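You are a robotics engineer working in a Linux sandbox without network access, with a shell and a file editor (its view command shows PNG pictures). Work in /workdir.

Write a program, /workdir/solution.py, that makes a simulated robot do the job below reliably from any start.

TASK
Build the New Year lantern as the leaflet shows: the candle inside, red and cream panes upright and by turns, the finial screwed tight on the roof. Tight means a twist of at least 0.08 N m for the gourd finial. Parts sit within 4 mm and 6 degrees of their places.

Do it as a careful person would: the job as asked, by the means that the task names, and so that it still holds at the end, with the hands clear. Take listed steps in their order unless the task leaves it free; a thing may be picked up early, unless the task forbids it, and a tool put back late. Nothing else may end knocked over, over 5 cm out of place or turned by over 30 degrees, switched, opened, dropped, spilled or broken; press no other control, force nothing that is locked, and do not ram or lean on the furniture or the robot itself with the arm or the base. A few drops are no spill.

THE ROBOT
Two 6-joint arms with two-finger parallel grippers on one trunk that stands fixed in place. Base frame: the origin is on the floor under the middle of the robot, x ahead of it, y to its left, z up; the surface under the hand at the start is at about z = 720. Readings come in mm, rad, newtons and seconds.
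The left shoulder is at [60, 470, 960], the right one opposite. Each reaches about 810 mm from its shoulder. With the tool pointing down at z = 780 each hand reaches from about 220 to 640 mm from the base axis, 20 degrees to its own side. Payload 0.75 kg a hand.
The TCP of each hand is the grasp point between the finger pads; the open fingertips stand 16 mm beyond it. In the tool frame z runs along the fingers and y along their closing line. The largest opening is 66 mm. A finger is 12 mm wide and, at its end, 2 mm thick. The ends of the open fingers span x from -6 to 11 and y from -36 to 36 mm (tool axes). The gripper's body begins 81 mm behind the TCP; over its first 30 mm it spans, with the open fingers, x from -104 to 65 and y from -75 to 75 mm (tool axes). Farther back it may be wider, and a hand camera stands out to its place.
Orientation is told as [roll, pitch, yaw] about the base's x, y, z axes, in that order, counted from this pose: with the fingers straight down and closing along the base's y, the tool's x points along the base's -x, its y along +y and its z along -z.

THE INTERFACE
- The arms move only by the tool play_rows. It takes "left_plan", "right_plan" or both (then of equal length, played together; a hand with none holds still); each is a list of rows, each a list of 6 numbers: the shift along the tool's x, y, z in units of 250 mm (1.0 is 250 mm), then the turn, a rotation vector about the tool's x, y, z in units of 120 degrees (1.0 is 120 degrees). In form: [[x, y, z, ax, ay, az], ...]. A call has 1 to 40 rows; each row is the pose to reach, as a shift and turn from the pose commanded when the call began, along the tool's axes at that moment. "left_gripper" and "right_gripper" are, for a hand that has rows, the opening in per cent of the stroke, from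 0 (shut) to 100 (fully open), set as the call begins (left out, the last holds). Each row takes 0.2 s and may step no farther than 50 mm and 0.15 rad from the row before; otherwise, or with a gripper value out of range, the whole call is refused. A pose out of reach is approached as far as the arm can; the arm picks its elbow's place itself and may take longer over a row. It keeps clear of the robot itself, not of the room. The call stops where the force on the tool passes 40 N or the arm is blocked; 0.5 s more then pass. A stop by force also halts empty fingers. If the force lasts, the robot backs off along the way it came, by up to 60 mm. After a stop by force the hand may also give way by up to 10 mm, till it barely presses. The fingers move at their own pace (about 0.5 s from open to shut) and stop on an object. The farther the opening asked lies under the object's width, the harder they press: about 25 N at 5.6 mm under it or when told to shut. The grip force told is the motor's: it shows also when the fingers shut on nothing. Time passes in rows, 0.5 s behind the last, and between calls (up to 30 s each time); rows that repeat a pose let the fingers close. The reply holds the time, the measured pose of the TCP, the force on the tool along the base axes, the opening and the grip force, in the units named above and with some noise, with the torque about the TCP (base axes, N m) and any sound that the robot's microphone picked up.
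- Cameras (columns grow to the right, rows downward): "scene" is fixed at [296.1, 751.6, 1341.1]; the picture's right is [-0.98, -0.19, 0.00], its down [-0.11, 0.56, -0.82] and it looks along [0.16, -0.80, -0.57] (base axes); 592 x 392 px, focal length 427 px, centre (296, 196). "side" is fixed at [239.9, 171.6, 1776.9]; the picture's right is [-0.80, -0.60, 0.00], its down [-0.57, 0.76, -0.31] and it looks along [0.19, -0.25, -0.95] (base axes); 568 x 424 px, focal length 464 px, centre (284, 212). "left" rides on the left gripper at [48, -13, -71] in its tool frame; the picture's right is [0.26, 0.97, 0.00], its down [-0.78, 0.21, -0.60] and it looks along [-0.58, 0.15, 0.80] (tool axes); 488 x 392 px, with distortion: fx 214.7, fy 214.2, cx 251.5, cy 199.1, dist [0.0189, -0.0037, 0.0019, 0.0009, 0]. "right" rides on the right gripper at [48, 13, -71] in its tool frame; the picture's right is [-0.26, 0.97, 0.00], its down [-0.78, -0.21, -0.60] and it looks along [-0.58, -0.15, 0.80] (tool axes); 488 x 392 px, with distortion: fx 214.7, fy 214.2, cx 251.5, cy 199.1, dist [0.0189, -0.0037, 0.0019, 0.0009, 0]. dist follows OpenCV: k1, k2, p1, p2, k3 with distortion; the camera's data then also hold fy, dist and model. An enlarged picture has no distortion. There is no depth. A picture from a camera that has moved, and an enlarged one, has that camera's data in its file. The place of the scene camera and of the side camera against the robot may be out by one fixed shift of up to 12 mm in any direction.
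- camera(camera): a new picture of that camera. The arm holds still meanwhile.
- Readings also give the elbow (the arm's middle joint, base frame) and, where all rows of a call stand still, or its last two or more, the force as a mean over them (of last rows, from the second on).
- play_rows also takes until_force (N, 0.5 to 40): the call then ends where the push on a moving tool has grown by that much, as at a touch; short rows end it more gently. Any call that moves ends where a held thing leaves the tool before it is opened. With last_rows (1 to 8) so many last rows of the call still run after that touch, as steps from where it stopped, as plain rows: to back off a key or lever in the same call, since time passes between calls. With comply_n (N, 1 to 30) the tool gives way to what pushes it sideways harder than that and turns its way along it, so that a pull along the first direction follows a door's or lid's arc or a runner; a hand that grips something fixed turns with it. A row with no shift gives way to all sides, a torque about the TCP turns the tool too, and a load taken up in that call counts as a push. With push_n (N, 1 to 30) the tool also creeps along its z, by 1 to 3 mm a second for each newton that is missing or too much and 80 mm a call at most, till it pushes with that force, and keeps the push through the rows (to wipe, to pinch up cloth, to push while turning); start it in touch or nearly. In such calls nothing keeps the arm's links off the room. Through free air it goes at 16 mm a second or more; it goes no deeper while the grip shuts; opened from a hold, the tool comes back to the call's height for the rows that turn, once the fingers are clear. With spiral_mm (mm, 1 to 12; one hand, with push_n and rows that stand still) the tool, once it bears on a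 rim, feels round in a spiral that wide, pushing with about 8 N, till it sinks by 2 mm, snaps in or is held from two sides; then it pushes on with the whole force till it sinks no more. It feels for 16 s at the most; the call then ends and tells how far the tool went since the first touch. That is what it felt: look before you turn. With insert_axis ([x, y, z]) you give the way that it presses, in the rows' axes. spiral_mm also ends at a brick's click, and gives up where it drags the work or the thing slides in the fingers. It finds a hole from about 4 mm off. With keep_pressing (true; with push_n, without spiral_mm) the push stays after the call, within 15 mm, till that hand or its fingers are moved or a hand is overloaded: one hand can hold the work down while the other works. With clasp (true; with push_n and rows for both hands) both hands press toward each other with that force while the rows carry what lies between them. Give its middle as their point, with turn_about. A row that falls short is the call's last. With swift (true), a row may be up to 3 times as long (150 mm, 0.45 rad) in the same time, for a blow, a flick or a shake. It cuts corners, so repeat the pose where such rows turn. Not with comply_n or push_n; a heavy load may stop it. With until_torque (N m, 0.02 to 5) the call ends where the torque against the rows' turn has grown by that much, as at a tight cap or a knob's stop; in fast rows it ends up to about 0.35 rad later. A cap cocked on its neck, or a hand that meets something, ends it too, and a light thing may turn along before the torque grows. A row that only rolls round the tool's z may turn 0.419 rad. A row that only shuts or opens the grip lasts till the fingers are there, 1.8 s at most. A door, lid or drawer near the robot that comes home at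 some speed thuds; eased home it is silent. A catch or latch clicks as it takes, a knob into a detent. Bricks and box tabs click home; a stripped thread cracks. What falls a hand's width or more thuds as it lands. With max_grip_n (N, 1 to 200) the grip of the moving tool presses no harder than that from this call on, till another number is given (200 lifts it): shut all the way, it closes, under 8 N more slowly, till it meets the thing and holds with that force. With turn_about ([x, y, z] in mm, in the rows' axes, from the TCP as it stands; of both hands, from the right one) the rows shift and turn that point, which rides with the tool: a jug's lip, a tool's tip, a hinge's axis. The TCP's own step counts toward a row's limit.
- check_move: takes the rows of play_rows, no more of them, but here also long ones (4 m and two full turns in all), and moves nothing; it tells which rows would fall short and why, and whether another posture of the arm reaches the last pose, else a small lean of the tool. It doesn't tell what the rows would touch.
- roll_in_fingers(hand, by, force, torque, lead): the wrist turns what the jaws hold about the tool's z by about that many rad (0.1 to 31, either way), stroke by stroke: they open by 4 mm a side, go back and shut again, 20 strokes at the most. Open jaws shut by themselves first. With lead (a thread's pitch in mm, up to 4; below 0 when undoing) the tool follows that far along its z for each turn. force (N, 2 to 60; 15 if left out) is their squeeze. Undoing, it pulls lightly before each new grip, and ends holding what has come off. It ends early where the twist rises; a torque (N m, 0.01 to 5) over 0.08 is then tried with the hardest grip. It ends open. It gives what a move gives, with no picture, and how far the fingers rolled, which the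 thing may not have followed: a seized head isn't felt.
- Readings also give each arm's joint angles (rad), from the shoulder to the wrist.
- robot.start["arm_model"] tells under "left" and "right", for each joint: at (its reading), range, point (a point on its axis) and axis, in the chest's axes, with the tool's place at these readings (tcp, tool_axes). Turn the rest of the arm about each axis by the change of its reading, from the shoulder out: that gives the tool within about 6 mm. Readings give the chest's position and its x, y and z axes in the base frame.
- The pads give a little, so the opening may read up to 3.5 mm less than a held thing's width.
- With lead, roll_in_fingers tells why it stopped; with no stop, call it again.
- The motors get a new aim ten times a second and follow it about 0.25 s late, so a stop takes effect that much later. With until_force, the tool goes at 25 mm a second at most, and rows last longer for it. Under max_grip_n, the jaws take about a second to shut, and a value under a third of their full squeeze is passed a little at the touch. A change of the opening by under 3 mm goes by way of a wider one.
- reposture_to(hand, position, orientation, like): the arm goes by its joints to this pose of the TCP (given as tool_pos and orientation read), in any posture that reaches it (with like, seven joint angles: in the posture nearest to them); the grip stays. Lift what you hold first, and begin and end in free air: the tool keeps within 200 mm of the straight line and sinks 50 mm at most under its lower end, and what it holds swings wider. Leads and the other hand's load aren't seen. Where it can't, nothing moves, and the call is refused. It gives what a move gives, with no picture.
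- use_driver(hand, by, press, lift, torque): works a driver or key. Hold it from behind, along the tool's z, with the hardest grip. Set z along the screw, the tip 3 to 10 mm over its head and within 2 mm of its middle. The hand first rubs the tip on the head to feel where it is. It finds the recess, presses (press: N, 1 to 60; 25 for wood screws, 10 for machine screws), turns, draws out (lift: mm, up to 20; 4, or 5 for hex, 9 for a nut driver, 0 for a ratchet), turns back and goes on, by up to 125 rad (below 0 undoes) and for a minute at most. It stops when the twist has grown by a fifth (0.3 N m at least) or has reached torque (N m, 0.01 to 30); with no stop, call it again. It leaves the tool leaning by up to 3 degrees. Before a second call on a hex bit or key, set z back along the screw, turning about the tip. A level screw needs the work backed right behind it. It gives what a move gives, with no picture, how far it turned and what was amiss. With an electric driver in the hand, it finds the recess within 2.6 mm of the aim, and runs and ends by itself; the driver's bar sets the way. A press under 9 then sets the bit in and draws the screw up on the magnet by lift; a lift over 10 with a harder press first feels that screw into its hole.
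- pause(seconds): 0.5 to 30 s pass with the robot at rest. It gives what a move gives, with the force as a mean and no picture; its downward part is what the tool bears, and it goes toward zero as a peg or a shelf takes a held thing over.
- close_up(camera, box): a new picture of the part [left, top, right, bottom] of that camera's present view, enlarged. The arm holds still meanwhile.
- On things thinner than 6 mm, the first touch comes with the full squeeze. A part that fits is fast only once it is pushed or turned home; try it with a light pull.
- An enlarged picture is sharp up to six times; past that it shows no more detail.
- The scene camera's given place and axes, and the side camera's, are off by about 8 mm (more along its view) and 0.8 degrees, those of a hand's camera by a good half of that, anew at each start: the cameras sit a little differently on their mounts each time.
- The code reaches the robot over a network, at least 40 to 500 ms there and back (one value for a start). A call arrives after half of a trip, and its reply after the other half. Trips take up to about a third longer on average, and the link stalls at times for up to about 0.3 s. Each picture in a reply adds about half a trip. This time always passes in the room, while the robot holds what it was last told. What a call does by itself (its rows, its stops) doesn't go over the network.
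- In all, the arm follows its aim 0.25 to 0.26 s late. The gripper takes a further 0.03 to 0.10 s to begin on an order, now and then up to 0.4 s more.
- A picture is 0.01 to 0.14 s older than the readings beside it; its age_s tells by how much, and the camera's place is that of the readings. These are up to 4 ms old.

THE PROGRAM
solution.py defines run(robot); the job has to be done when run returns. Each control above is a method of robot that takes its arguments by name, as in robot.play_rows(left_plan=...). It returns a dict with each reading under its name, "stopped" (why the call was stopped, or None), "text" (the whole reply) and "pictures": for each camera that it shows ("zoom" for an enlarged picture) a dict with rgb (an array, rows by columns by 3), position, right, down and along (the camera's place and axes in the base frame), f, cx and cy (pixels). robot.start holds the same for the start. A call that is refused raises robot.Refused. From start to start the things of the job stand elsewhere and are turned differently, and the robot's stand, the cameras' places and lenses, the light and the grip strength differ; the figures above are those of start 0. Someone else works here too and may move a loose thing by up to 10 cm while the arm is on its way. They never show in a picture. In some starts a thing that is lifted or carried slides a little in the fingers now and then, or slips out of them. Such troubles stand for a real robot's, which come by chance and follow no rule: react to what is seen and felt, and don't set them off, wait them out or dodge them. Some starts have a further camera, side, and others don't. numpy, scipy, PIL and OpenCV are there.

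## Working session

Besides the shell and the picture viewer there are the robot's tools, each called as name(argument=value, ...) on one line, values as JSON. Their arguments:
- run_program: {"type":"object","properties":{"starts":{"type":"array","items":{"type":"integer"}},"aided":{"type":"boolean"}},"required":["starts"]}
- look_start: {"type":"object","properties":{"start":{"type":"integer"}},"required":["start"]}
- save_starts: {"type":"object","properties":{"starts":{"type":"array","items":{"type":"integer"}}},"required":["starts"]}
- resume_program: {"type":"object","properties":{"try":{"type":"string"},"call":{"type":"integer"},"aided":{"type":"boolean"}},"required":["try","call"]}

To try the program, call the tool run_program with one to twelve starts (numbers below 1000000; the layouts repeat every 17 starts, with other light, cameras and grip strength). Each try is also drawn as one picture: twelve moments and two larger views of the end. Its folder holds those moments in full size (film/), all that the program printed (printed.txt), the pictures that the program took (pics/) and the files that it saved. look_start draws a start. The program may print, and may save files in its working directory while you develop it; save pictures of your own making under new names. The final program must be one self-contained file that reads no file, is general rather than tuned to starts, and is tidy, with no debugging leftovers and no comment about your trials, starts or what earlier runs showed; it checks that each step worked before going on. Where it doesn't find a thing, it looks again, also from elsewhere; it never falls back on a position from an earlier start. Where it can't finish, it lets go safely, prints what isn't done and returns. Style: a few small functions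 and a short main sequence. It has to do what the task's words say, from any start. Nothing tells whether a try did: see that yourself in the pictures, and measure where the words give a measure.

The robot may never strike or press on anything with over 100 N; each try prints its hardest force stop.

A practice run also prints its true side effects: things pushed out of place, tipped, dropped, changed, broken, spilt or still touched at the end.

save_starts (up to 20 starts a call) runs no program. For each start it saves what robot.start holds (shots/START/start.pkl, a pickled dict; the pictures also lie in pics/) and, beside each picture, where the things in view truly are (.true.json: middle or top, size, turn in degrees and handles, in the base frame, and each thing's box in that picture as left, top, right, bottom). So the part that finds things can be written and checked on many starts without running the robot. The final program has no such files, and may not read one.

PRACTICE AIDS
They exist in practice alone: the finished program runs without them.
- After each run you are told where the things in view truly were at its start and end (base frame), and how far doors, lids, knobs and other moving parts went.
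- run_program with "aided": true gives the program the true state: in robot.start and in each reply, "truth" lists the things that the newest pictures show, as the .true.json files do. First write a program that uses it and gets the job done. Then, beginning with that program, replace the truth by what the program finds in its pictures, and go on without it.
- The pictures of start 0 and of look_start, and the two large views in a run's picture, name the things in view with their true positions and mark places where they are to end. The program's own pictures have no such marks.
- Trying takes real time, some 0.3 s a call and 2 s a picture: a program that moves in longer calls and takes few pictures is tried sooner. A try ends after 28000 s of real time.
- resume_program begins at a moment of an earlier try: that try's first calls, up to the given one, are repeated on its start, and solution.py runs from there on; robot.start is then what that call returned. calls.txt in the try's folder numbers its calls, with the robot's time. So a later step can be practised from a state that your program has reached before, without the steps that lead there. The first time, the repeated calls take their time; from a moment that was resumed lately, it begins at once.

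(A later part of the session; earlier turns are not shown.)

run_program(starts=[17,18,19,20,22,23,24,25,27,29,31,33], aided=true)

```text
start 17: the program ran to its end; ended at 1095 s after 649 calls; force stops 0; side effects: none; picture: runs/028_start17/film.png
truly, at the start (base frame, mm): lantern base middle [535.0, -50.0, 739.0], turned -90.0 degrees; lantern post middle [450.0, 365.0, 798.0], turned -90.0 degrees; lantern post middle [450.0, 325.0, 798.0], turned -90.0 degrees; lantern post middle [450.0, 285.0, 798.0], turned -90.0 degrees; lantern post middle [450.0, 245.0, 798.0], turned -90.0 degrees; lantern post middle [450.0, 205.0, 798.0], turned -90.0 degrees; lantern post middle [450.0, 165.0, 798.0], turned -90.0 degrees; lantern crown middle [605.0, 295.0, 742.0], turned -90.0 degrees; battery candle middle [520.0, 170.0, 761.0], turned -90.0 degrees; red lantern pane middle [442.0, -283.0, 787.0], turned -90.0 degrees; cream lantern pane middle [442.0, -447.0, 787.0], turned -90.0 degrees; red lantern pane middle [442.0, -365.0, 787.0], turned -90.0 degrees; cream lantern pane middle [495.0, -283.0, 787.0], turned -90.0 degrees; red lantern pane middle [501.0, -447.0, 787.0], turned -90.0 degrees; cream lantern pane middle [495.0, -365.0, 787.0], turned -90.0 degrees; lantern roof middle [616.0, -365.0, 765.0], turned -90.0 degrees
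truly, at the end (base frame, mm): lantern base middle [290.0, -78.0, 739.0], turned -31.0 degrees; lantern post middle [291.0, -8.0, 813.0], turned 180.0 degrees; lantern post middle [230.0, -42.0, 813.0], turned 149.0 degrees; lantern post middle [351.0, -44.0, 813.0], turned 164.0 degrees; lantern post middle [229.0, -112.0, 813.0], turned 133.0 degrees; lantern post middle [350.0, -114.0, 813.0], turned 149.0 degrees; lantern post middle [289.0, -148.0, 813.0], turned 151.0 degrees; lantern crown middle [290.0, -79.0, 877.0], turned -151.0 degrees; battery candle middle [291.0, -78.0, 776.0], turned -60.0 degrees; red lantern pane middle [351.0, -78.0, 802.0], turned -91.0 degrees; red lantern pane middle [261.0, -26.0, 802.0], turned -151.0 degrees; cream lantern pane middle [320.0, -25.0, 802.0], turned 149.0 degrees; red lantern pane middle [256.0, -133.0, 802.0], turned 149.0 degrees; cream lantern pane middle [320.0, -131.0, 802.0], turned -151.0 degrees; lantern roof middle [290.0, -79.0, 918.0], turned -31.0 degrees; gourd finial middle [290.0, -79.0, 966.0], turned 166.0 degrees
The lantern is built.

start 18: the program ran to its end; ended at 1043 s after 659 calls; force stops 0; side effects: none; picture: runs/028_start18/film.png
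truly, at the start (base frame, mm): lantern base middle [535.0, 50.0, 739.0], turned -90.0 degrees; lantern post middle [450.0, 465.0, 798.0], turned -90.0 degrees; lantern post middle [450.0, 425.0, 798.0], turned -90.0 degrees; lantern post middle [450.0, 385.0, 798.0], turned -90.0 degrees; lantern post middle [450.0, 345.0, 798.0], turned -90.0 degrees; lantern post middle [450.0, 305.0, 798.0], turned -90.0 degrees; lantern post middle [450.0, 265.0, 798.0], turned -90.0 degrees; lantern crown middle [605.0, 395.0, 742.0], turned -90.0 degrees; battery candle middle [520.0, 270.0, 761.0], turned -90.0 degrees; red lantern pane middle [442.0, -183.0, 787.0], turned -90.0 degrees; cream lantern pane middle [442.0, -347.0, 787.0], turned -90.0 degrees; red lantern pane middle [442.0, -265.0, 787.0], turned -90.0 degrees; cream lantern pane middle [495.0, -183.0, 787.0], turned -90.0 degrees; red lantern pane middle [495.0, -347.0, 787.0], turned -90.0 degrees; cream lantern pane middle [495.0, -265.0, 787.0], turned -90.0 degrees; lantern roof middle [642.0, -331.0, 765.0], turned 167.0 degrees
truly, at the end (base frame, mm): lantern base middle [297.0, -71.0, 739.0], turned -120.0 degrees; lantern post middle [262.0, -10.0, 813.0], turned -108.0 degrees; lantern post middle [332.0, -10.0, 813.0], turned 164.0 degrees; lantern post middle [227.0, -71.0, 813.0], turned 147.0 degrees; lantern post middle [367.0, -71.0, 813.0], turned 144.0 degrees; lantern post middle [261.0, -131.0, 813.0], turned 144.0 degrees; lantern post middle [332.0, -132.0, 813.0], turned 164.0 degrees; lantern crown middle [297.0, -71.0, 877.0], turned -120.0 degrees; battery candle middle [297.0, -72.0, 776.0], turned 0.0 degrees; red lantern pane middle [350.0, -41.0, 802.0], turned -60.0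 degrees; cream lantern pane middle [349.0, -102.0, 802.0], turned -120.0 degrees; red lantern pane middle [244.0, -41.0, 802.0], turned -120.0 degrees; cream lantern pane middle [297.0, -11.0, 802.0], turned 180.0 degrees; red lantern pane middle [296.0, -132.0, 802.0], turned 180.0 degrees; cream lantern pane middle [244.0, -101.0, 802.0], turned -60.0 degrees; lantern roof middle [297.0, -71.0, 918.0], turned -120.0 degrees
The lantern is built.

start 19: the program ran to its end; ended at 1088 s after 640 calls; force stops 0; side effects: none; picture: runs/028_start19/film.png
truly, at the start (base frame, mm): lantern base middle [535.0, 0.0, 739.0], turned -90.0 degrees; lantern post middle [450.0, 415.0, 798.0], turned -90.0 degrees; lantern post middle [450.0, 375.0, 798.0], turned -90.0 degrees; lantern post middle [450.0, 335.0, 798.0], turned -90.0 degrees; lantern post middle [450.0, 295.0, 798.0], turned -90.0 degrees; lantern post middle [450.0, 255.0, 798.0], turned -90.0 degrees; lantern post middle [450.0, 215.0, 798.0], turned -90.0 degrees; lantern crown middle [605.0, 345.0, 742.0], turned -90.0 degrees; battery candle middle [520.0, 220.0, 761.0], turned -90.0 degrees; red lantern pane middle [442.0, -233.0, 787.0], turned -90.0 degrees; cream lantern pane middle [442.0, -397.0, 787.0], turned -90.0 degrees; red lantern pane middle [442.0, -315.0, 787.0], turned -90.0 degrees; cream lantern pane middle [495.0, -233.0, 787.0], turned -90.0 degrees; red lantern pane middle [495.0, -397.0, 787.0], turned -90.0 degrees; cream lantern pane middle [495.0, -315.0, 787.0], turned -90.0 degrees; lantern roof middle [626.0, -337.0, 765.0], turned -87.0 degrees
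truly, at the end (base frame, mm): lantern base middle [291.0, -76.0, 739.0], turned 15.0 degrees; lantern post middle [241.0, -27.0, 813.0], turned -123.0 degrees; lantern post middle [308.0, -8.0, 813.0], turned 147.0 degrees; lantern post middle [223.0, -95.0, 813.0], turned 150.0 degrees; lantern post middle [358.0, -57.0, 813.0], turned -179.0 degrees; lantern post middle [273.0, -144.0, 813.0], turned 150.0 degrees; lantern post middle [340.0, -125.0, 813.0], turned 159.0 degrees; lantern crown middle [290.0, -76.0, 877.0], turned -104.0 degrees; battery candle middle [291.0, -77.0, 776.0], turned -29.0 degrees; red lantern pane middle [334.0, -34.0, 802.0], turned -45.0 degrees; cream lantern pane middle [349.0, -92.0, 802.0], turned -105.0 degrees; red lantern pane middle [234.0, -62.0, 802.0], turned -105.0 degrees; cream lantern pane middle [275.0, -22.0, 802.0], turned -165.0 degrees; red lantern pane middle [307.0, -134.0, 802.0], turned -165.0 degrees; cream lantern pane middle [248.0, -119.0, 802.0], turned -45.0 degrees; lantern roof middle [290.0, -76.0, 918.0], turned -44.0 degrees
The lantern is built.

start 20: the program ran to its end; ended at 1064 s after 613 calls; force stops 0; side effects: none; picture: runs/028_start20/film.png
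truly, at the start (base frame, mm): lantern base middle [535.0, -50.0, 739.0], turned -90.0 degrees; lantern post middle [450.0, 365.0, 798.0], turned -90.0 degrees; lantern post middle [450.0, 325.0, 798.0], turned -90.0 degrees; lantern post middle [450.0, 285.0, 798.0], turned -90.0 degrees; lantern post middle [450.0, 245.0, 798.0], turned -90.0 degrees; lantern post middle [450.0, 205.0, 798.0], turned -90.0 degrees; lantern post middle [450.0, 165.0, 798.0], turned -90.0 degrees; lantern crown middle [605.0, 295.0, 742.0], turned -90.0 degrees; battery candle middle [520.0, 170.0, 761.0], turned -90.0 degrees; red lantern pane middle [442.0, -283.0, 787.0], turned -90.0 degrees; cream lantern pane middle [442.0, -447.0, 787.0], turned -90.0 degrees; red lantern pane middle [442.0, -365.0, 787.0], turned -90.0 degrees; cream lantern pane middle [495.0, -283.0, 787.0], turned -90.0 degrees; red lantern pane middle [495.0, -447.0, 787.0], turned -90.0 degrees; cream lantern pane middle [495.0, -365.0, 787.0], turned -90.0 degrees; lantern roof middle [638.0, -375.0, 765.0], turned -95.0 degrees
truly, at the end (base frame, mm): lantern base middle [292.0, -75.0, 739.0], turned -14.0 degrees; lantern post middle [274.0, -7.0, 813.0], turned -166.0 degrees; lantern post middle [224.0, -57.0, 813.0], turned 120.0 degrees; lantern post middle [341.0, -25.0, 813.0], turned 163.0 degrees; lantern post middle [243.0, -125.0, 813.0], turned 150.0 degrees; lantern post middle [360.0, -92.0, 813.0], turned 165.0 degrees; lantern post middle [311.0, -142.0, 813.0], turned 151.0 degrees; lantern crown middle [292.0, -75.0, 877.0], turned -135.0 degrees; battery candle middle [293.0, -75.0, 776.0], turned -59.0 degrees; red lantern pane middle [351.0, -58.0, 802.0], turned -74.0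 degrees; cream lantern pane middle [335.0, -117.0, 802.0], turned -134.0 degrees; red lantern pane middle [249.0, -33.0, 802.0], turned -134.0 degrees; cream lantern pane middle [307.0, -16.0, 802.0], turned 166.0 degrees; red lantern pane middle [278.0, -133.0, 802.0], turned 166.0 degrees; cream lantern pane middle [234.0, -91.0, 802.0], turned -74.0 degrees; lantern roof middle [292.0, -76.0, 918.0], turned -15.0 degrees
The lantern is built.

start 22: the program ran to its end; ended at 1124 s after 652 calls; force stops 0; side effects: none; picture: runs/028_start22/film.png
truly, at the start (base frame, mm): lantern base middle [334.0, 12.0, 739.0], turned 84.0 degrees; lantern post middle [450.0, 415.0, 798.0], turned -90.0 degrees; lantern post middle [450.0, 375.0, 798.0], turned -90.0 degrees; lantern post middle [450.0, 335.0, 798.0], turned -90.0 degrees; lantern post middle [450.0, 295.0, 798.0], turned -90.0 degrees; lantern post middle [450.0, 255.0, 798.0], turned -90.0 degrees; lantern post middle [450.0, 215.0, 798.0], turned -90.0 degrees; lantern crown middle [605.0, 345.0, 742.0], turned -90.0 degrees; battery candle middle [520.0, 220.0, 761.0], turned -90.0 degrees; red lantern pane middle [442.0, -233.0, 787.0], turned -90.0 degrees; cream lantern pane middle [442.0, -397.0, 787.0], turned -90.0 degrees; red lantern pane middle [442.0, -315.0, 787.0], turned -90.0 degrees; cream lantern pane middle [495.0, -233.0, 787.0], turned -90.0 degrees; red lantern pane middle [495.0, -397.0, 787.0], turned -90.0 degrees; cream lantern pane middle [495.0, -315.0, 787.0], turned -90.0 degrees; lantern roof middle [623.0, -354.0, 765.0], turned -85.0 degrees
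truly, at the end (base frame, mm): lantern base middle [292.0, -76.0, 739.0], turned 89.0 degrees; lantern post middle [294.0, -6.0, 813.0], turned 176.0 degrees; lantern post middle [233.0, -40.0, 813.0], turned 153.0 degrees; lantern post middle [354.0, -43.0, 813.0], turned 162.0 degrees; lantern post middle [230.0, -110.0, 813.0], turned 161.0 degrees; lantern post middle [352.0, -113.0, 813.0], turned -170.0 degrees; lantern post middle [290.0, -146.0, 813.0], turned 141.0 degrees; lantern crown middle [292.0, -76.0, 877.0], turned -152.0 degrees; battery candle middle [293.0, -76.0, 776.0], turned -31.0 degrees; red lantern pane middle [324.0, -24.0, 802.0], turned 148.0 degrees; cream lantern pane middle [353.0, -77.0, 802.0], turned -92.0 degrees; red lantern pane middle [231.0, -74.0, 802.0], turned -91.0 degrees; cream lantern pane middle [263.0, -23.0, 802.0], turned -151.0 degrees; red lantern pane middle [321.0, -130.0, 802.0], turned -152.0 degrees; cream lantern pane middle [262.0, -124.0, 802.0], turned -31.0 degrees; lantern roof middle [292.0, -76.0, 918.0], turned -32.0 degrees
The lantern is built.

start 23: the program ran to its end; ended at 1048 s after 564 calls; force stops 0; side effects: none; picture: runs/028_start23/film.png
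truly, at the start (base frame, mm): lantern base middle [535.0, -50.0, 739.0], turned -90.0 degrees; lantern post middle [450.0, 365.0, 798.0], turned -90.0 degrees; lantern post middle [450.0, 325.0, 798.0], turned -90.0 degrees; lantern post middle [450.0, 285.0, 798.0], turned -90.0 degrees; lantern post middle [450.0, 245.0, 798.0], turned -90.0 degrees; lantern post middle [450.0, 205.0, 798.0], turned -90.0 degrees; lantern post middle [450.0, 165.0, 798.0], turned -90.0 degrees; lantern crown middle [674.0, 359.0, 739.0], turned -101.0 degrees; battery candle middle [520.0, 170.0, 761.0], turned -90.0 degrees; red lantern pane middle [442.0, -283.0, 787.0], turned -90.0 degrees; cream lantern pane middle [442.0, -447.0, 787.0], turned -90.0 degrees; red lantern pane middle [442.0, -365.0, 787.0], turned -90.0 degrees; cream lantern pane middle [495.0, -283.0, 787.0], turned -90.0 degrees; red lantern pane middle [501.0, -447.0, 787.0], turned -90.0 degrees; cream lantern pane middle [495.0, -365.0, 787.0], turned -90.0 degrees; lantern roof middle [616.0, -365.0, 765.0], turned -90.0 degrees
truly, at the end (base frame, mm): lantern base middle [289.0, -71.0, 739.0], turned -29.0 degrees; lantern post middle [450.0, 365.0, 798.0], turned -90.0 degrees; lantern post middle [450.0, 325.0, 798.0], turned -90.0 degrees; lantern post middle [450.0, 285.0, 798.0], turned -90.0 degrees; lantern post middle [450.0, 245.0, 798.0], turned -90.0 degrees; lantern post middle [450.0, 205.0, 798.0], turned -90.0 degrees; lantern post middle [450.0, 165.0, 798.0], turned -90.0 degrees; lantern crown middle [674.0, 359.0, 739.0], turned -101.0 degrees; battery candle middle [290.0, -71.0, 776.0], turned -59.0 degrees; red lantern pane middle [442.0, -283.0, 787.0], turned -90.0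 degrees; cream lantern pane middle [442.0, -447.0, 787.0], turned -90.0 degrees; red lantern pane middle [442.0, -365.0, 787.0], turned -90.0 degrees; cream lantern pane middle [495.0, -283.0, 787.0], turned -90.0 degrees; red lantern pane middle [501.0, -447.0, 787.0], turned -90.0 degrees; cream lantern pane middle [495.0, -365.0, 787.0], turned -90.0 degrees; lantern roof middle [616.0, -365.0, 765.0], turned -90.0 degrees
SLIPPED finial16 101
FIND AGAIN finial16 101
FIND AGAIN finial16 133
FIND AGAIN finial16 166
FIND AGAIN finial16 200
FIND AGAIN finial16 233
FIND AGAIN finial16 267
FIND AGAIN finial16 300
fetch_finial: the finial could not be fetched
FIND AGAIN finial16 334
FIND AGAIN finial16 367
FIND AGAIN finial16 400
FIND AGAIN finial16 433
FIND AGAIN finial16 466
FIND AGAIN finial16 499
FIND AGAIN finial16 532
fetch_finial: the finial could not be fetched
Not done: fetch_finial, put_posts, put_panes, put_crown, put_roof, put_finial

start 24: the program ran to its end; ended at 1127 s after 672 calls; force stops 0; side effects: none; picture: runs/028_start24/film.png
truly, at the start (base frame, mm): lantern base middle [339.0, 9.0, 739.0], turned -38.0 degrees; lantern post middle [450.0, 415.0, 798.0], turned -90.0 degrees; lantern post middle [450.0, 375.0, 798.0], turned -90.0 degrees; lantern post middle [450.0, 335.0, 798.0], turned -90.0 degrees; lantern post middle [450.0, 295.0, 798.0], turned -90.0 degrees; lantern post middle [450.0, 255.0, 798.0], turned -90.0 degrees; lantern post middle [450.0, 215.0, 798.0], turned -90.0 degrees; lantern crown middle [664.0, 374.0, 741.0], turned 82.0 degrees; battery candle middle [520.0, 220.0, 761.0], turned -90.0 degrees; red lantern pane middle [442.0, -233.0, 787.0], turned -90.0 degrees; cream lantern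 pane middle [442.0, -397.0, 787.0], turned -90.0 degrees; red lantern pane middle [442.0, -315.0, 787.0], turned -90.0 degrees; cream lantern pane middle [495.0, -233.0, 787.0], turned -90.0 degrees; red lantern pane middle [495.0, -397.0, 787.0], turned -90.0 degrees; cream lantern pane middle [495.0, -315.0, 787.0], turned -90.0 degrees; lantern roof middle [638.0, -346.0, 765.0], turned 154.0 degrees
truly, at the end (base frame, mm): lantern base middle [284.0, -76.0, 739.0], turned -31.0 degrees; lantern post middle [285.0, -6.0, 813.0], turned -167.0 degrees; lantern post middle [224.0, -40.0, 813.0], turned 145.0 degrees; lantern post middle [345.0, -42.0, 813.0], turned 164.0 degrees; lantern post middle [223.0, -110.0, 813.0], turned 157.0 degrees; lantern post middle [344.0, -113.0, 813.0], turned 164.0 degrees; lantern post middle [283.0, -146.0, 813.0], turned 152.0 degrees; lantern crown middle [284.0, -76.0, 877.0], turned 29.0 degrees; battery candle middle [284.0, -77.0, 776.0], turned -31.0 degrees; red lantern pane middle [318.0, -20.0, 802.0], turned 149.0 degrees; cream lantern pane middle [345.0, -77.0, 802.0], turned -91.0 degrees; red lantern pane middle [224.0, -74.0, 802.0], turned -91.0 degrees; cream lantern pane middle [255.0, -23.0, 802.0], turned -151.0 degrees; red lantern pane middle [315.0, -129.0, 802.0], turned -151.0 degrees; cream lantern pane middle [253.0, -128.0, 802.0], turned -31.0 degrees; lantern roof middle [285.0, -76.0, 918.0], turned -151.0 degrees
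FIND AGAIN roof15 487
The lantern is built.

start 25: the program ran to its end; ended at 1113 s after 684 calls; force stops 0; side effects: none; picture: runs/028_start25/film.png
truly, at the start (base frame, mm): lantern base middle [535.0, 50.0, 739.0], turned -90.0 degrees; lantern post middle [450.0, 465.0, 798.0], turned -90.0 degrees; lantern post middle [450.0, 425.0, 798.0], turned -90.0 degrees; lantern post middle [450.0, 385.0, 798.0], turned -90.0 degrees; lantern post middle [450.0, 345.0, 798.0], turned -90.0 degrees; lantern post middle [450.0, 305.0, 798.0], turned -90.0 degrees; lantern post middle [450.0, 265.0, 798.0], turned -90.0 degrees; lantern crown middle [605.0, 395.0, 742.0], turned -90.0 degrees; battery candle middle [520.0, 270.0, 761.0], turned -90.0 degrees; red lantern pane middle [442.0, -183.0, 787.0], turned -90.0 degrees; cream lantern pane middle [442.0, -347.0, 787.0], turned -90.0 degrees; red lantern pane middle [442.0, -265.0, 787.0], turned -90.0 degrees; cream lantern pane middle [495.0, -183.0, 787.0], turned -90.0 degrees; red lantern pane middle [495.0, -347.0, 787.0], turned -90.0 degrees; cream lantern pane middle [495.0, -265.0, 787.0], turned -90.0 degrees; lantern roof middle [603.0, -321.0, 765.0], turned 93.0 degrees
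truly, at the end (base frame, mm): lantern base middle [288.0, -70.0, 739.0], turned -120.0 degrees; lantern post middle [252.0, -10.0, 813.0], turned -166.0 degrees; lantern post middle [322.0, -9.0, 813.0], turned 164.0 degrees; lantern post middle [217.0, -71.0, 813.0], turned 132.0 degrees; lantern post middle [358.0, -69.0, 813.0], turned 163.0 degrees; lantern post middle [253.0, -131.0, 813.0], turned 149.0 degrees; lantern post middle [323.0, -130.0, 813.0], turned 165.0 degrees; lantern crown middle [287.0, -71.0, 877.0], turned -120.0 degrees; battery candle middle [288.0, -70.0, 776.0], turned -14.0 degrees; red lantern pane middle [340.0, -39.0, 802.0], turned -60.0 degrees; cream lantern pane middle [341.0, -99.0, 802.0], turned -120.0 degrees; red lantern pane middle [236.0, -40.0, 802.0], turned -120.0 degrees; cream lantern pane middle [287.0, -9.0, 802.0], turned -180.0 degrees; red lantern pane middle [288.0, -130.0, 802.0], turned -180.0 degrees; cream lantern pane middle [235.0, -99.0, 802.0], turned -60.0 degrees; lantern roof middle [287.0, -71.0, 918.0], turned 120.0 degrees
The lantern is built.

start 27: the program ran to its end; ended at 1002 s after 632 calls; force stops 0; side effects: none; picture: runs/028_start27/film.png
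truly, at the start (base frame, mm): lantern base middle [535.0, 50.0, 739.0], turned -90.0 degrees; lantern post middle [450.0, 465.0, 798.0], turned -90.0 degrees; lantern post middle [450.0, 425.0, 798.0], turned -90.0 degrees; lantern post middle [450.0, 385.0, 798.0], turned -90.0 degrees; lantern post middle [450.0, 345.0, 798.0], turned -90.0 degrees; lantern post middle [450.0, 305.0, 798.0], turned -90.0 degrees; lantern post middle [450.0, 265.0, 798.0], turned -90.0 degrees; lantern crown middle [605.0, 395.0, 742.0], turned -90.0 degrees; battery candle middle [520.0, 270.0, 761.0], turned -90.0 degrees; red lantern pane middle [442.0, -183.0, 787.0], turned -90.0 degrees; cream lantern pane middle [442.0, -347.0, 787.0], turned -90.0 degrees; red lantern pane middle [442.0, -265.0, 787.0], turned -90.0 degrees; cream lantern pane middle [495.0, -183.0, 787.0], turned -90.0 degrees; red lantern pane middle [495.0, -347.0, 787.0], turned -90.0 degrees; cream lantern pane middle [495.0, -265.0, 787.0], turned -90.0 degrees; lantern roof middle [643.0, -300.0, 765.0], turned 90.0 degrees
truly, at the end (base frame, mm): lantern base middle [295.0, -66.0, 739.0], turned -119.0 degrees; lantern post middle [259.0, -6.0, 813.0], turned -134.0 degrees; lantern post middle [329.0, -5.0, 813.0], turned 166.0 degrees; lantern post middle [225.0, -67.0, 813.0], turned 136.0 degrees; lantern post middle [365.0, -65.0, 813.0], turned 164.0 degrees; lantern post middle [261.0, -128.0, 813.0], turned 140.0 degrees; lantern post middle [332.0, -126.0, 813.0], turned 166.0 degrees; lantern crown middle [295.0, -64.0, 886.0], turned -119.0 degrees; battery candle middle [295.0, -67.0, 776.0], turned -15.0 degrees; red lantern pane middle [348.0, -35.0, 802.0], turned -59.0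 degrees; cream lantern pane middle [351.0, -98.0, 802.0], turned -119.0 degrees; red lantern pane middle [242.0, -38.0, 802.0], turned -119.0 degrees; cream lantern pane middle [295.0, -6.0, 802.0], turned -179.0 degrees; red lantern pane middle [297.0, -127.0, 802.0], turned -179.0 degrees; cream lantern pane middle [244.0, -97.0, 802.0], turned -59.0 degrees; lantern roof middle [643.0, -300.0, 765.0], turned 90.0 degrees
put_crown: the crown could not be put in its place
put_crown: the crown could not be put in its place
Not done: put_crown, put_roof, put_finial

start 29: the program ran to its end; ended at 1046 s after 613 calls; force stops 0; side effects: none; picture: runs/028_start29/film.png
truly, at the start (base frame, mm): lantern base middle [535.0, -50.0, 739.0], turned -90.0 degrees; lantern post middle [450.0, 365.0, 798.0], turned -90.0 degrees; lantern post middle [450.0, 325.0, 798.0], turned -90.0 degrees; lantern post middle [450.0, 285.0, 798.0], turned -90.0 degrees; lantern post middle [450.0, 245.0, 798.0], turned -90.0 degrees; lantern post middle [450.0, 205.0, 798.0], turned -90.0 degrees; lantern post middle [450.0, 165.0, 798.0], turned -90.0 degrees; lantern crown middle [605.0, 295.0, 742.0], turned -90.0 degrees; battery candle middle [520.0, 170.0, 761.0], turned -90.0 degrees; red lantern pane middle [442.0, -283.0, 787.0], turned -90.0 degrees; cream lantern pane middle [442.0, -447.0, 787.0], turned -90.0 degrees; red lantern pane middle [442.0, -365.0, 787.0], turned -90.0 degrees; cream lantern pane middle [495.0, -283.0, 787.0], turned -90.0 degrees; red lantern pane middle [501.0, -447.0, 787.0], turned -90.0 degrees; cream lantern pane middle [495.0, -365.0, 787.0], turned -90.0 degrees; lantern roof middle [616.0, -365.0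, 765.0], turned -90.0 degrees
truly, at the end (base frame, mm): lantern base middle [292.0, -71.0, 739.0], turned -15.0 degrees; lantern post middle [273.0, -4.0, 813.0], turned -137.0 degrees; lantern post middle [224.0, -53.0, 813.0], turned 152.0 degrees; lantern post middle [341.0, -21.0, 813.0], turned 160.0 degrees; lantern post middle [243.0, -121.0, 813.0], turned 150.0 degrees; lantern post middle [360.0, -89.0, 813.0], turned 164.0 degrees; lantern post middle [310.0, -139.0, 813.0], turned 164.0 degrees; lantern crown middle [292.0, -71.0, 877.0], turned -75.0 degrees; battery candle middle [292.0, -71.0, 776.0], turned -60.0 degrees; red lantern pane middle [351.0, -55.0, 802.0], turned -75.0 degrees; cream lantern pane middle [336.0, -114.0, 802.0], turned -134.0 degrees; red lantern pane middle [249.0, -29.0, 802.0], turned -135.0 degrees; cream lantern pane middle [307.0, -12.0, 802.0], turned -15.0 degrees; red lantern pane middle [276.0, -129.0, 802.0], turned -14.0 degrees; cream lantern pane middle [237.0, -85.0, 802.0], turned -75.0 degrees; lantern roof middle [291.0, -70.0, 918.0], turned -15.0 degrees
The lantern is built.

start 31: the program ran to its end; ended at 1173 s after 679 calls; force stops 0; side effects: none; picture: runs/028_start31/film.png
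truly, at the start (base frame, mm): lantern base middle [348.0, -32.0, 739.0], turned -134.0 degrees; lantern post middle [450.0, 365.0, 798.0], turned -90.0 degrees; lantern post middle [450.0, 325.0, 798.0], turned -90.0 degrees; lantern post middle [450.0, 285.0, 798.0], turned -90.0 degrees; lantern post middle [450.0, 245.0, 798.0], turned -90.0 degrees; lantern post middle [450.0, 205.0, 798.0], turned -90.0 degrees; lantern post middle [450.0, 165.0, 798.0], turned -90.0 degrees; lantern crown middle [688.0, 334.0, 741.0], turned -1.0 degrees; battery candle middle [520.0, 170.0, 761.0], turned -90.0 degrees; red lantern pane middle [442.0, -283.0, 787.0], turned -90.0 degrees; cream lantern pane middle [442.0, -447.0, 787.0], turned -90.0 degrees; red lantern pane middle [442.0, -365.0, 787.0], turned -90.0 degrees; cream lantern pane middle [495.0, -283.0, 787.0], turned -90.0 degrees; red lantern pane middle [501.0, -447.0, 787.0], turned -90.0 degrees; cream lantern pane middle [495.0, -365.0, 787.0], turned -90.0 degrees; lantern roof middle [616.0, -365.0, 765.0], turned -90.0 degrees
truly, at the end (base frame, mm): lantern base middle [292.0, -77.0, 739.0], turned -150.0 degrees; lantern post middle [292.0, -7.0, 813.0], turned -167.0 degrees; lantern post middle [232.0, -42.0, 813.0], turned 149.0 degrees; lantern post middle [353.0, -43.0, 813.0], turned 164.0 degrees; lantern post middle [231.0, -111.0, 813.0], turned 149.0 degrees; lantern post middle [352.0, -113.0, 813.0], turned 163.0 degrees; lantern post middle [291.0, -147.0, 813.0], turned 149.0 degrees; lantern crown middle [292.0, -77.0, 877.0], turned -92.0 degrees; battery candle middle [292.0, -77.0, 776.0], turned -59.0 degrees; red lantern pane middle [324.0, -26.0, 802.0], turned 150.0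 degrees; cream lantern pane middle [262.0, -24.0, 802.0], turned -150.0 degrees; red lantern pane middle [322.0, -130.0, 802.0], turned -150.0 degrees; cream lantern pane middle [353.0, -78.0, 802.0], turned -90.0 degrees; red lantern pane middle [232.0, -77.0, 802.0], turned -90.0 degrees; cream lantern pane middle [261.0, -129.0, 802.0], turned 150.0 degrees; lantern roof middle [291.0, -77.0, 918.0], turned -32.0 degrees
SLIPPED crown14 476
FIND AGAIN crown14 476
The lantern is built.

start 33: the program ran to its end; ended at 1091 s after 659 calls; force stops 0; side effects: none; picture: runs/028_start33/film.png
truly, at the start (base frame, mm): lantern base middle [343.0, -11.0, 739.0], turned 163.0 degrees; lantern post middle [450.0, 465.0, 798.0], turned -90.0 degrees; lantern post middle [450.0, 425.0, 798.0], turned -90.0 degrees; lantern post middle [450.0, 385.0, 798.0], turned -90.0 degrees; lantern post middle [450.0, 345.0, 798.0], turned -90.0 degrees; lantern post middle [450.0, 305.0, 798.0], turned -90.0 degrees; lantern post middle [450.0, 265.0, 798.0], turned -90.0 degrees; lantern crown middle [605.0, 395.0, 742.0], turned -90.0 degrees; battery candle middle [520.0, 270.0, 761.0], turned -90.0 degrees; red lantern pane middle [442.0, -183.0, 787.0], turned -90.0 degrees; cream lantern pane middle [442.0, -347.0, 787.0], turned -90.0 degrees; red lantern pane middle [442.0, -265.0, 787.0], turned -90.0 degrees; cream lantern pane middle [495.0, -183.0, 787.0], turned -90.0 degrees; red lantern pane middle [495.0, -347.0, 787.0], turned -90.0 degrees; cream lantern pane middle [495.0, -265.0, 787.0], turned -90.0 degrees; lantern roof middle [627.0, -307.0, 765.0], turned -166.0 degrees
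truly, at the end (base frame, mm): lantern base middle [291.0, -70.0, 739.0], turned 166.0 degrees; lantern post middle [272.0, -3.0, 813.0], turned -152.0 degrees; lantern post middle [223.0, -52.0, 813.0], turned 149.0 degrees; lantern post middle [340.0, -20.0, 813.0], turned 163.0 degrees; lantern post middle [242.0, -120.0, 813.0], turned 149.0 degrees; lantern post middle [358.0, -88.0, 813.0], turned 165.0 degrees; lantern post middle [309.0, -138.0, 813.0], turned 150.0 degrees; lantern crown middle [291.0, -70.0, 877.0], turned -135.0 degrees; battery candle middle [291.0, -71.0, 776.0], turned -30.0 degrees; red lantern pane middle [306.0, -12.0, 802.0], turned 166.0 degrees; cream lantern pane middle [247.0, -28.0, 802.0], turned -134.0 degrees; red lantern pane middle [337.0, -116.0, 802.0], turned -134.0 degrees; cream lantern pane middle [350.0, -55.0, 802.0], turned -74.0 degrees; red lantern pane middle [233.0, -85.0, 802.0], turned -74.0 degrees; cream lantern pane middle [275.0, -129.0, 802.0], turned 166.0 degrees; lantern roof middle [291.0, -71.0, 918.0], turned -135.0 degrees
FIND AGAIN roof15 502
The lantern is built.
```

```bash
cd /workdir; python3 dev/panetrack.py $(ls runs | grep ^028) 2>&1 | cut -c1-330 | head -14
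```

```text
028_start17 end [0, 0, 0, 0, 4, 0] 308:0 1>-1 red pane8/move r 5 b | 527:4 2>4 put_finial/grip bear 
028_start18 end [0, 0, 0, 0, 0, 0] 
028_start19 end [0, -4, -2, 0, 0, 0] 597:1 -2>-4 put_finial/roll 0.03  | 615:4 -1>1 put_finial/roll 0.03 
028_start20 end [0, 0, 0, 0, 0, 0] 
028_start22 end [0, 0, 0, -4, 0, 0] 608:3 -2>-4 put_finial/roll 0.03  | 627:5 -1>1 put_finial/roll 0.03 
028_start23 end [None, None, None, None, None, None] 
028_start24 end [4, 0, 0, 0, 0, 0] 588:0 2>4 put_finial/roll 5.39 
028_start25 end [0, 0, 0, 0, 0, 0] 366:0 -1>1 cream pane/move r 6 b | 498:1 2>-1 crown14/move l 6 b | 669:4 2>0 put_finial/roll 0.03 
028_start27 end [0, 0, 0, 0, 0, 4] 559:5 0>3 crown14/move l 5 b
028_start29 end [0, 0, 0, -4, 0, 0] 567:3 -2>-4 put_finial/roll 1.60 
028_start31 end [0, 0, 0, 0, 0, 0] 324:0 1>-1 red pane8/move r 6 b | 359:4 -1>1 red pane10/move r 6 b
028_start33 end [0, 0, 0, 0, 4, 0] 
-4 {-5: 3, -4: 151, -3: 6}
-3 {-4: 1, -3: 146, -2: 5}
```

```bash
cd /workdir; awk -F'[][ ]' '$2>=86 && $2<=136' runs/028_start23/log.txt | grep -v "move [lr] " | sed -E 's/ +/ /g; s/\[([0-9]+) [0-9]+ [0-9]+\]/\1/; s/ sd \[.*//' | cut -c1-190 | head -70
```

```text
86 measure r base0 score 0.78 amount 1830 f 736 moved [-0.8 -0. -0.7] [ 0. 0.1 -0.1]
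86 measure r candle1 score 0.83 amount 300 f 736 moved [-0.2 0.2 0.5] [-0.3 0. -0.1]
86 inspect candle1 True [ 0.4 -0.1 0.9] [ 0.1 -0. -0. ] hand [ 0.69 2.51 99.69]
86 left True [ 0.4 -0.1 0.9] [ 0.1 -0. -0. ] middle [ 0.37 -0.14 0.9 ]
86 FITTED True candle1 at [291.87 -74.68 776.98] in host [ 0.1 -0.37 21.1 ] off 0.4 lean 0.1
86 TRUE battery candle [290.0, -71.0, 776.0] yaw -59.0 tilt 0 [740.0, 813.0]
86 TRUE lantern base [289.0, -71.0, 739.0] yaw -29.0 tilt 0 [720.0, 758.0]
86 STATE saved 86
86 STATE saved 86
87 AUDIT put_candle base [289.0, -71.0, 739.0] -29.0 [('battery candle', 1.0, 776.0, 0)]
87 STEP fetch_finial
88 travel r [ 300. -380. 1030.] err [ 0.1 0.4 -1. ] [-0.1 -0.2 -0. ] q [ 0.38 -0.42 2.08 -0.01 1.04 -0.03] cpu 0.1
89 travel l [544. 263. 951.] err [-0.2 -0.2 -1.6] [-0. -0.1 0.1] q [-0.41 0.53 1.35 0.04 0.87 -0.03] cpu 0.1
89 STATE saved 89
90 guesses left finial 5 [0.53 0.39 0.33 0.29 0.24]
91 confirm finial [670. 62.5 723. ] True 0.64 [671.21 61.02 722.97]
92 travel l [ 300. 380. 1030.] err [-0.1 -0.4 -1.5] [ 0.1 -0.3 0.1] q [-0.36 -0.44 2.1 0.03 1.08 -0.01] cpu 0.1
92 TAKE finial16 at [671.21 61.02 722.97] cost 7.14
92 plan l tilt 49 z 31 q [-0.61 1.41 0.55 0.19 0.34 -0.23] goal [458.21 -95.34 720. ] [-0.86 1.27 0.85 -1.03 0.39 1.3 ]
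93 travel l [667. 64. 794.] err [-0.1 -0.2 -0.4] [-0.1 0.1 -0.1] q [-0.61 1.34 0.58 0.21 0.42 -0.23] cpu 0.2
94 measure l finial16 score 0.56 amount 159 f 705 moved [ 0.7 -1. -0.8] [0.1 0.1 0. ]
96 measure l finial16 score 0.57 amount 151 f 785 moved [-0.3 0.1 -1. ] [-0. -0.1 -0. ]
96 steer l finial16 True before [ 0.5 -0.3 0.1] [ 0. -0.2 0.1] after [ 0. -0.4 -1.1] [ 0. -0.2 0.1]
96 steered True
97 grip l 0 width 13.6 force 31.3 moved [-0. -0.3 -0. ] [ 0.2 0.1 -0. ]
99 measure l finial16 score 0.64 amount 129 f 744 moved [-0.1 -0.3 -0.2] [-0.1 0.4 0.1]
99 lifted finial16 True pad in thing [-0.12 0.15 31.2 ] lean 0.8
100 STOPPED play_rows stopped in row 13 (left hand): the held thing left the tool; the commanded pose is now the measured one
100 text: stopped in row 13 (left hand): the held thing left the tool; the commanded pose is now the measured one
101 SLIPPED the finial slipped out finial16 believed [518.13 -57.99 766.71] width 0.0
101 STATE saved 101
101 FIND AGAIN finial16 [518.13 -57.99 766.71]
102 travel l [433. 32. 971.] err [-0.4 0.9 0.4] [-0.1 0.1 0.1] q [-0.87 0.69 1.03 0.04 1.03 -0.02] cpu 0.1
102 STATE saved 102
103 guesses left finial 2 [0.41 0.31]
104 confirm finial [597.5 -12.5 723. ] False 0.29 
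105 travel l [544. 263. 951.] err [-0.8 -0.5 -1.1] [-0.1 -0.2 0. ] q [-0.41 0.53 1.35 0.04 0.86 -0.03] cpu 0.0
105 STATE saved 105
106 guesses left finial 3 [0.42 0.37 0.23]
107 confirm finial [610. -15. 723.] False 0.27 
108 confirm finial [605. 0. 723.] False 0.28 
109 travel l [552. 161. 951.] err [ 0.3 0.6 -0.9] [-0.1 0.1 0. ] q [-0.56 0.72 1.05 0.04 0.99 -0.02] cpu 0.0
109 STATE saved 109
110 guesses left finial 4 [0.42 0.35 0.1 0.03]
111 confirm finial [607.5 -7.5 723. ] False 0.30 
112 travel l [558. 360. 951.] err [-1. -0.1 0.2] [ 0. -0. 0.1] q [-0.22 0.48 1.43 0.04 0.84 -0.02] cpu 0.0
112 STATE saved 112
113 guesses left finial 1 [0.17]
114 travel l [419. 16. 971.] err [ 0.9 0.9 -0.2] [-0.2 0.2 -0.1] q [-0.94 0.7 1. 0.16 1.06 -0.31] cpu 0.1
114 STATE saved 114
115 guesses left finial 3 [0.42 0.35 0.13]
116 confirm finial [597.5 -12.5 723. ] False 0.28 
117 travel l [538. 199. 951.] err [ 0.6 0.6 -0.2] [ 0. -0.1 -0. ] q [-0.62 0.67 1.13 0.37 1.08 -0.89] cpu 0.0
117 STATE saved 117
118 guesses left finial 1 [0.19]
119 travel l [543. 141. 951.] err [-0.1 -1.4 0.9] [0.2 0.1 0.1] q [-0.64 0.74 1.01 0.16 1.01 -0.31] cpu 0.0
119 STATE saved 119
120 guesses left finial 3 [0.4 0.29 0.17]
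121 confirm finial [607.5 -10. 723. ] False 0.26 
122 travel l [564. 297. 951.] err [-0.1 -0.1 0.5] [ 0.1 -0. -0.1] q [-0.44 0.62 1.21 0.38 1.05 -0.91] cpu 0.0
122 STATE saved 122
123 guesses left finial 1 [0.23]
124 travel l [450. 46. 971.] err [ 0.2 -0.1 0.8] [ 0.1 0.1 -0.1] q [-0.79 0.7 1.02 -0.09 1.05 0.27] cpu 0.1
124 STATE saved 124
125 guesses left finial 2 [0.39 0.29]
126 confirm finial [605. -12.5 723. ] False 0.31 
127 travel l [581. 316. 951.] err [-0.4 -1. 1.8] [0. 0.1 0.4] q [-0.19 0.65 1.16 -0.3 1.06 0.86] cpu 0.1
127 STATE saved 127
128 guesses left finial 3 [0.57 0.41 0.15]
129 confirm finial [607.5 -15. 723. ] True 0.60 [607.41 -16.93 723.25]
```

```bash
cd /workdir && ls && wc -l src/*.py && ls runs | tail -20
```

```text
__pycache__
dev
pics
runs
shots
solution.py
src
src_019
src_023
src_028
start0
tmp
  196 src/a_geometry.py
  112 src/b_parts.py
  148 src/c_vision.py
   86 src/d_world.py
  226 src/e_arm.py
  194 src/f_look.py
  109 src/g_moves.py
  448 src/h_job.py
   10 src/i_run.py
 1529 total
023_start2
023_start4
023_start6
023_start9
024_start4
025_start4
026_start4
027_start4
028_start17
028_start18
028_start19
028_start20
028_start22
028_start23
028_start24
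028_start25
028_start27
028_start29
028_start31
028_start33
```

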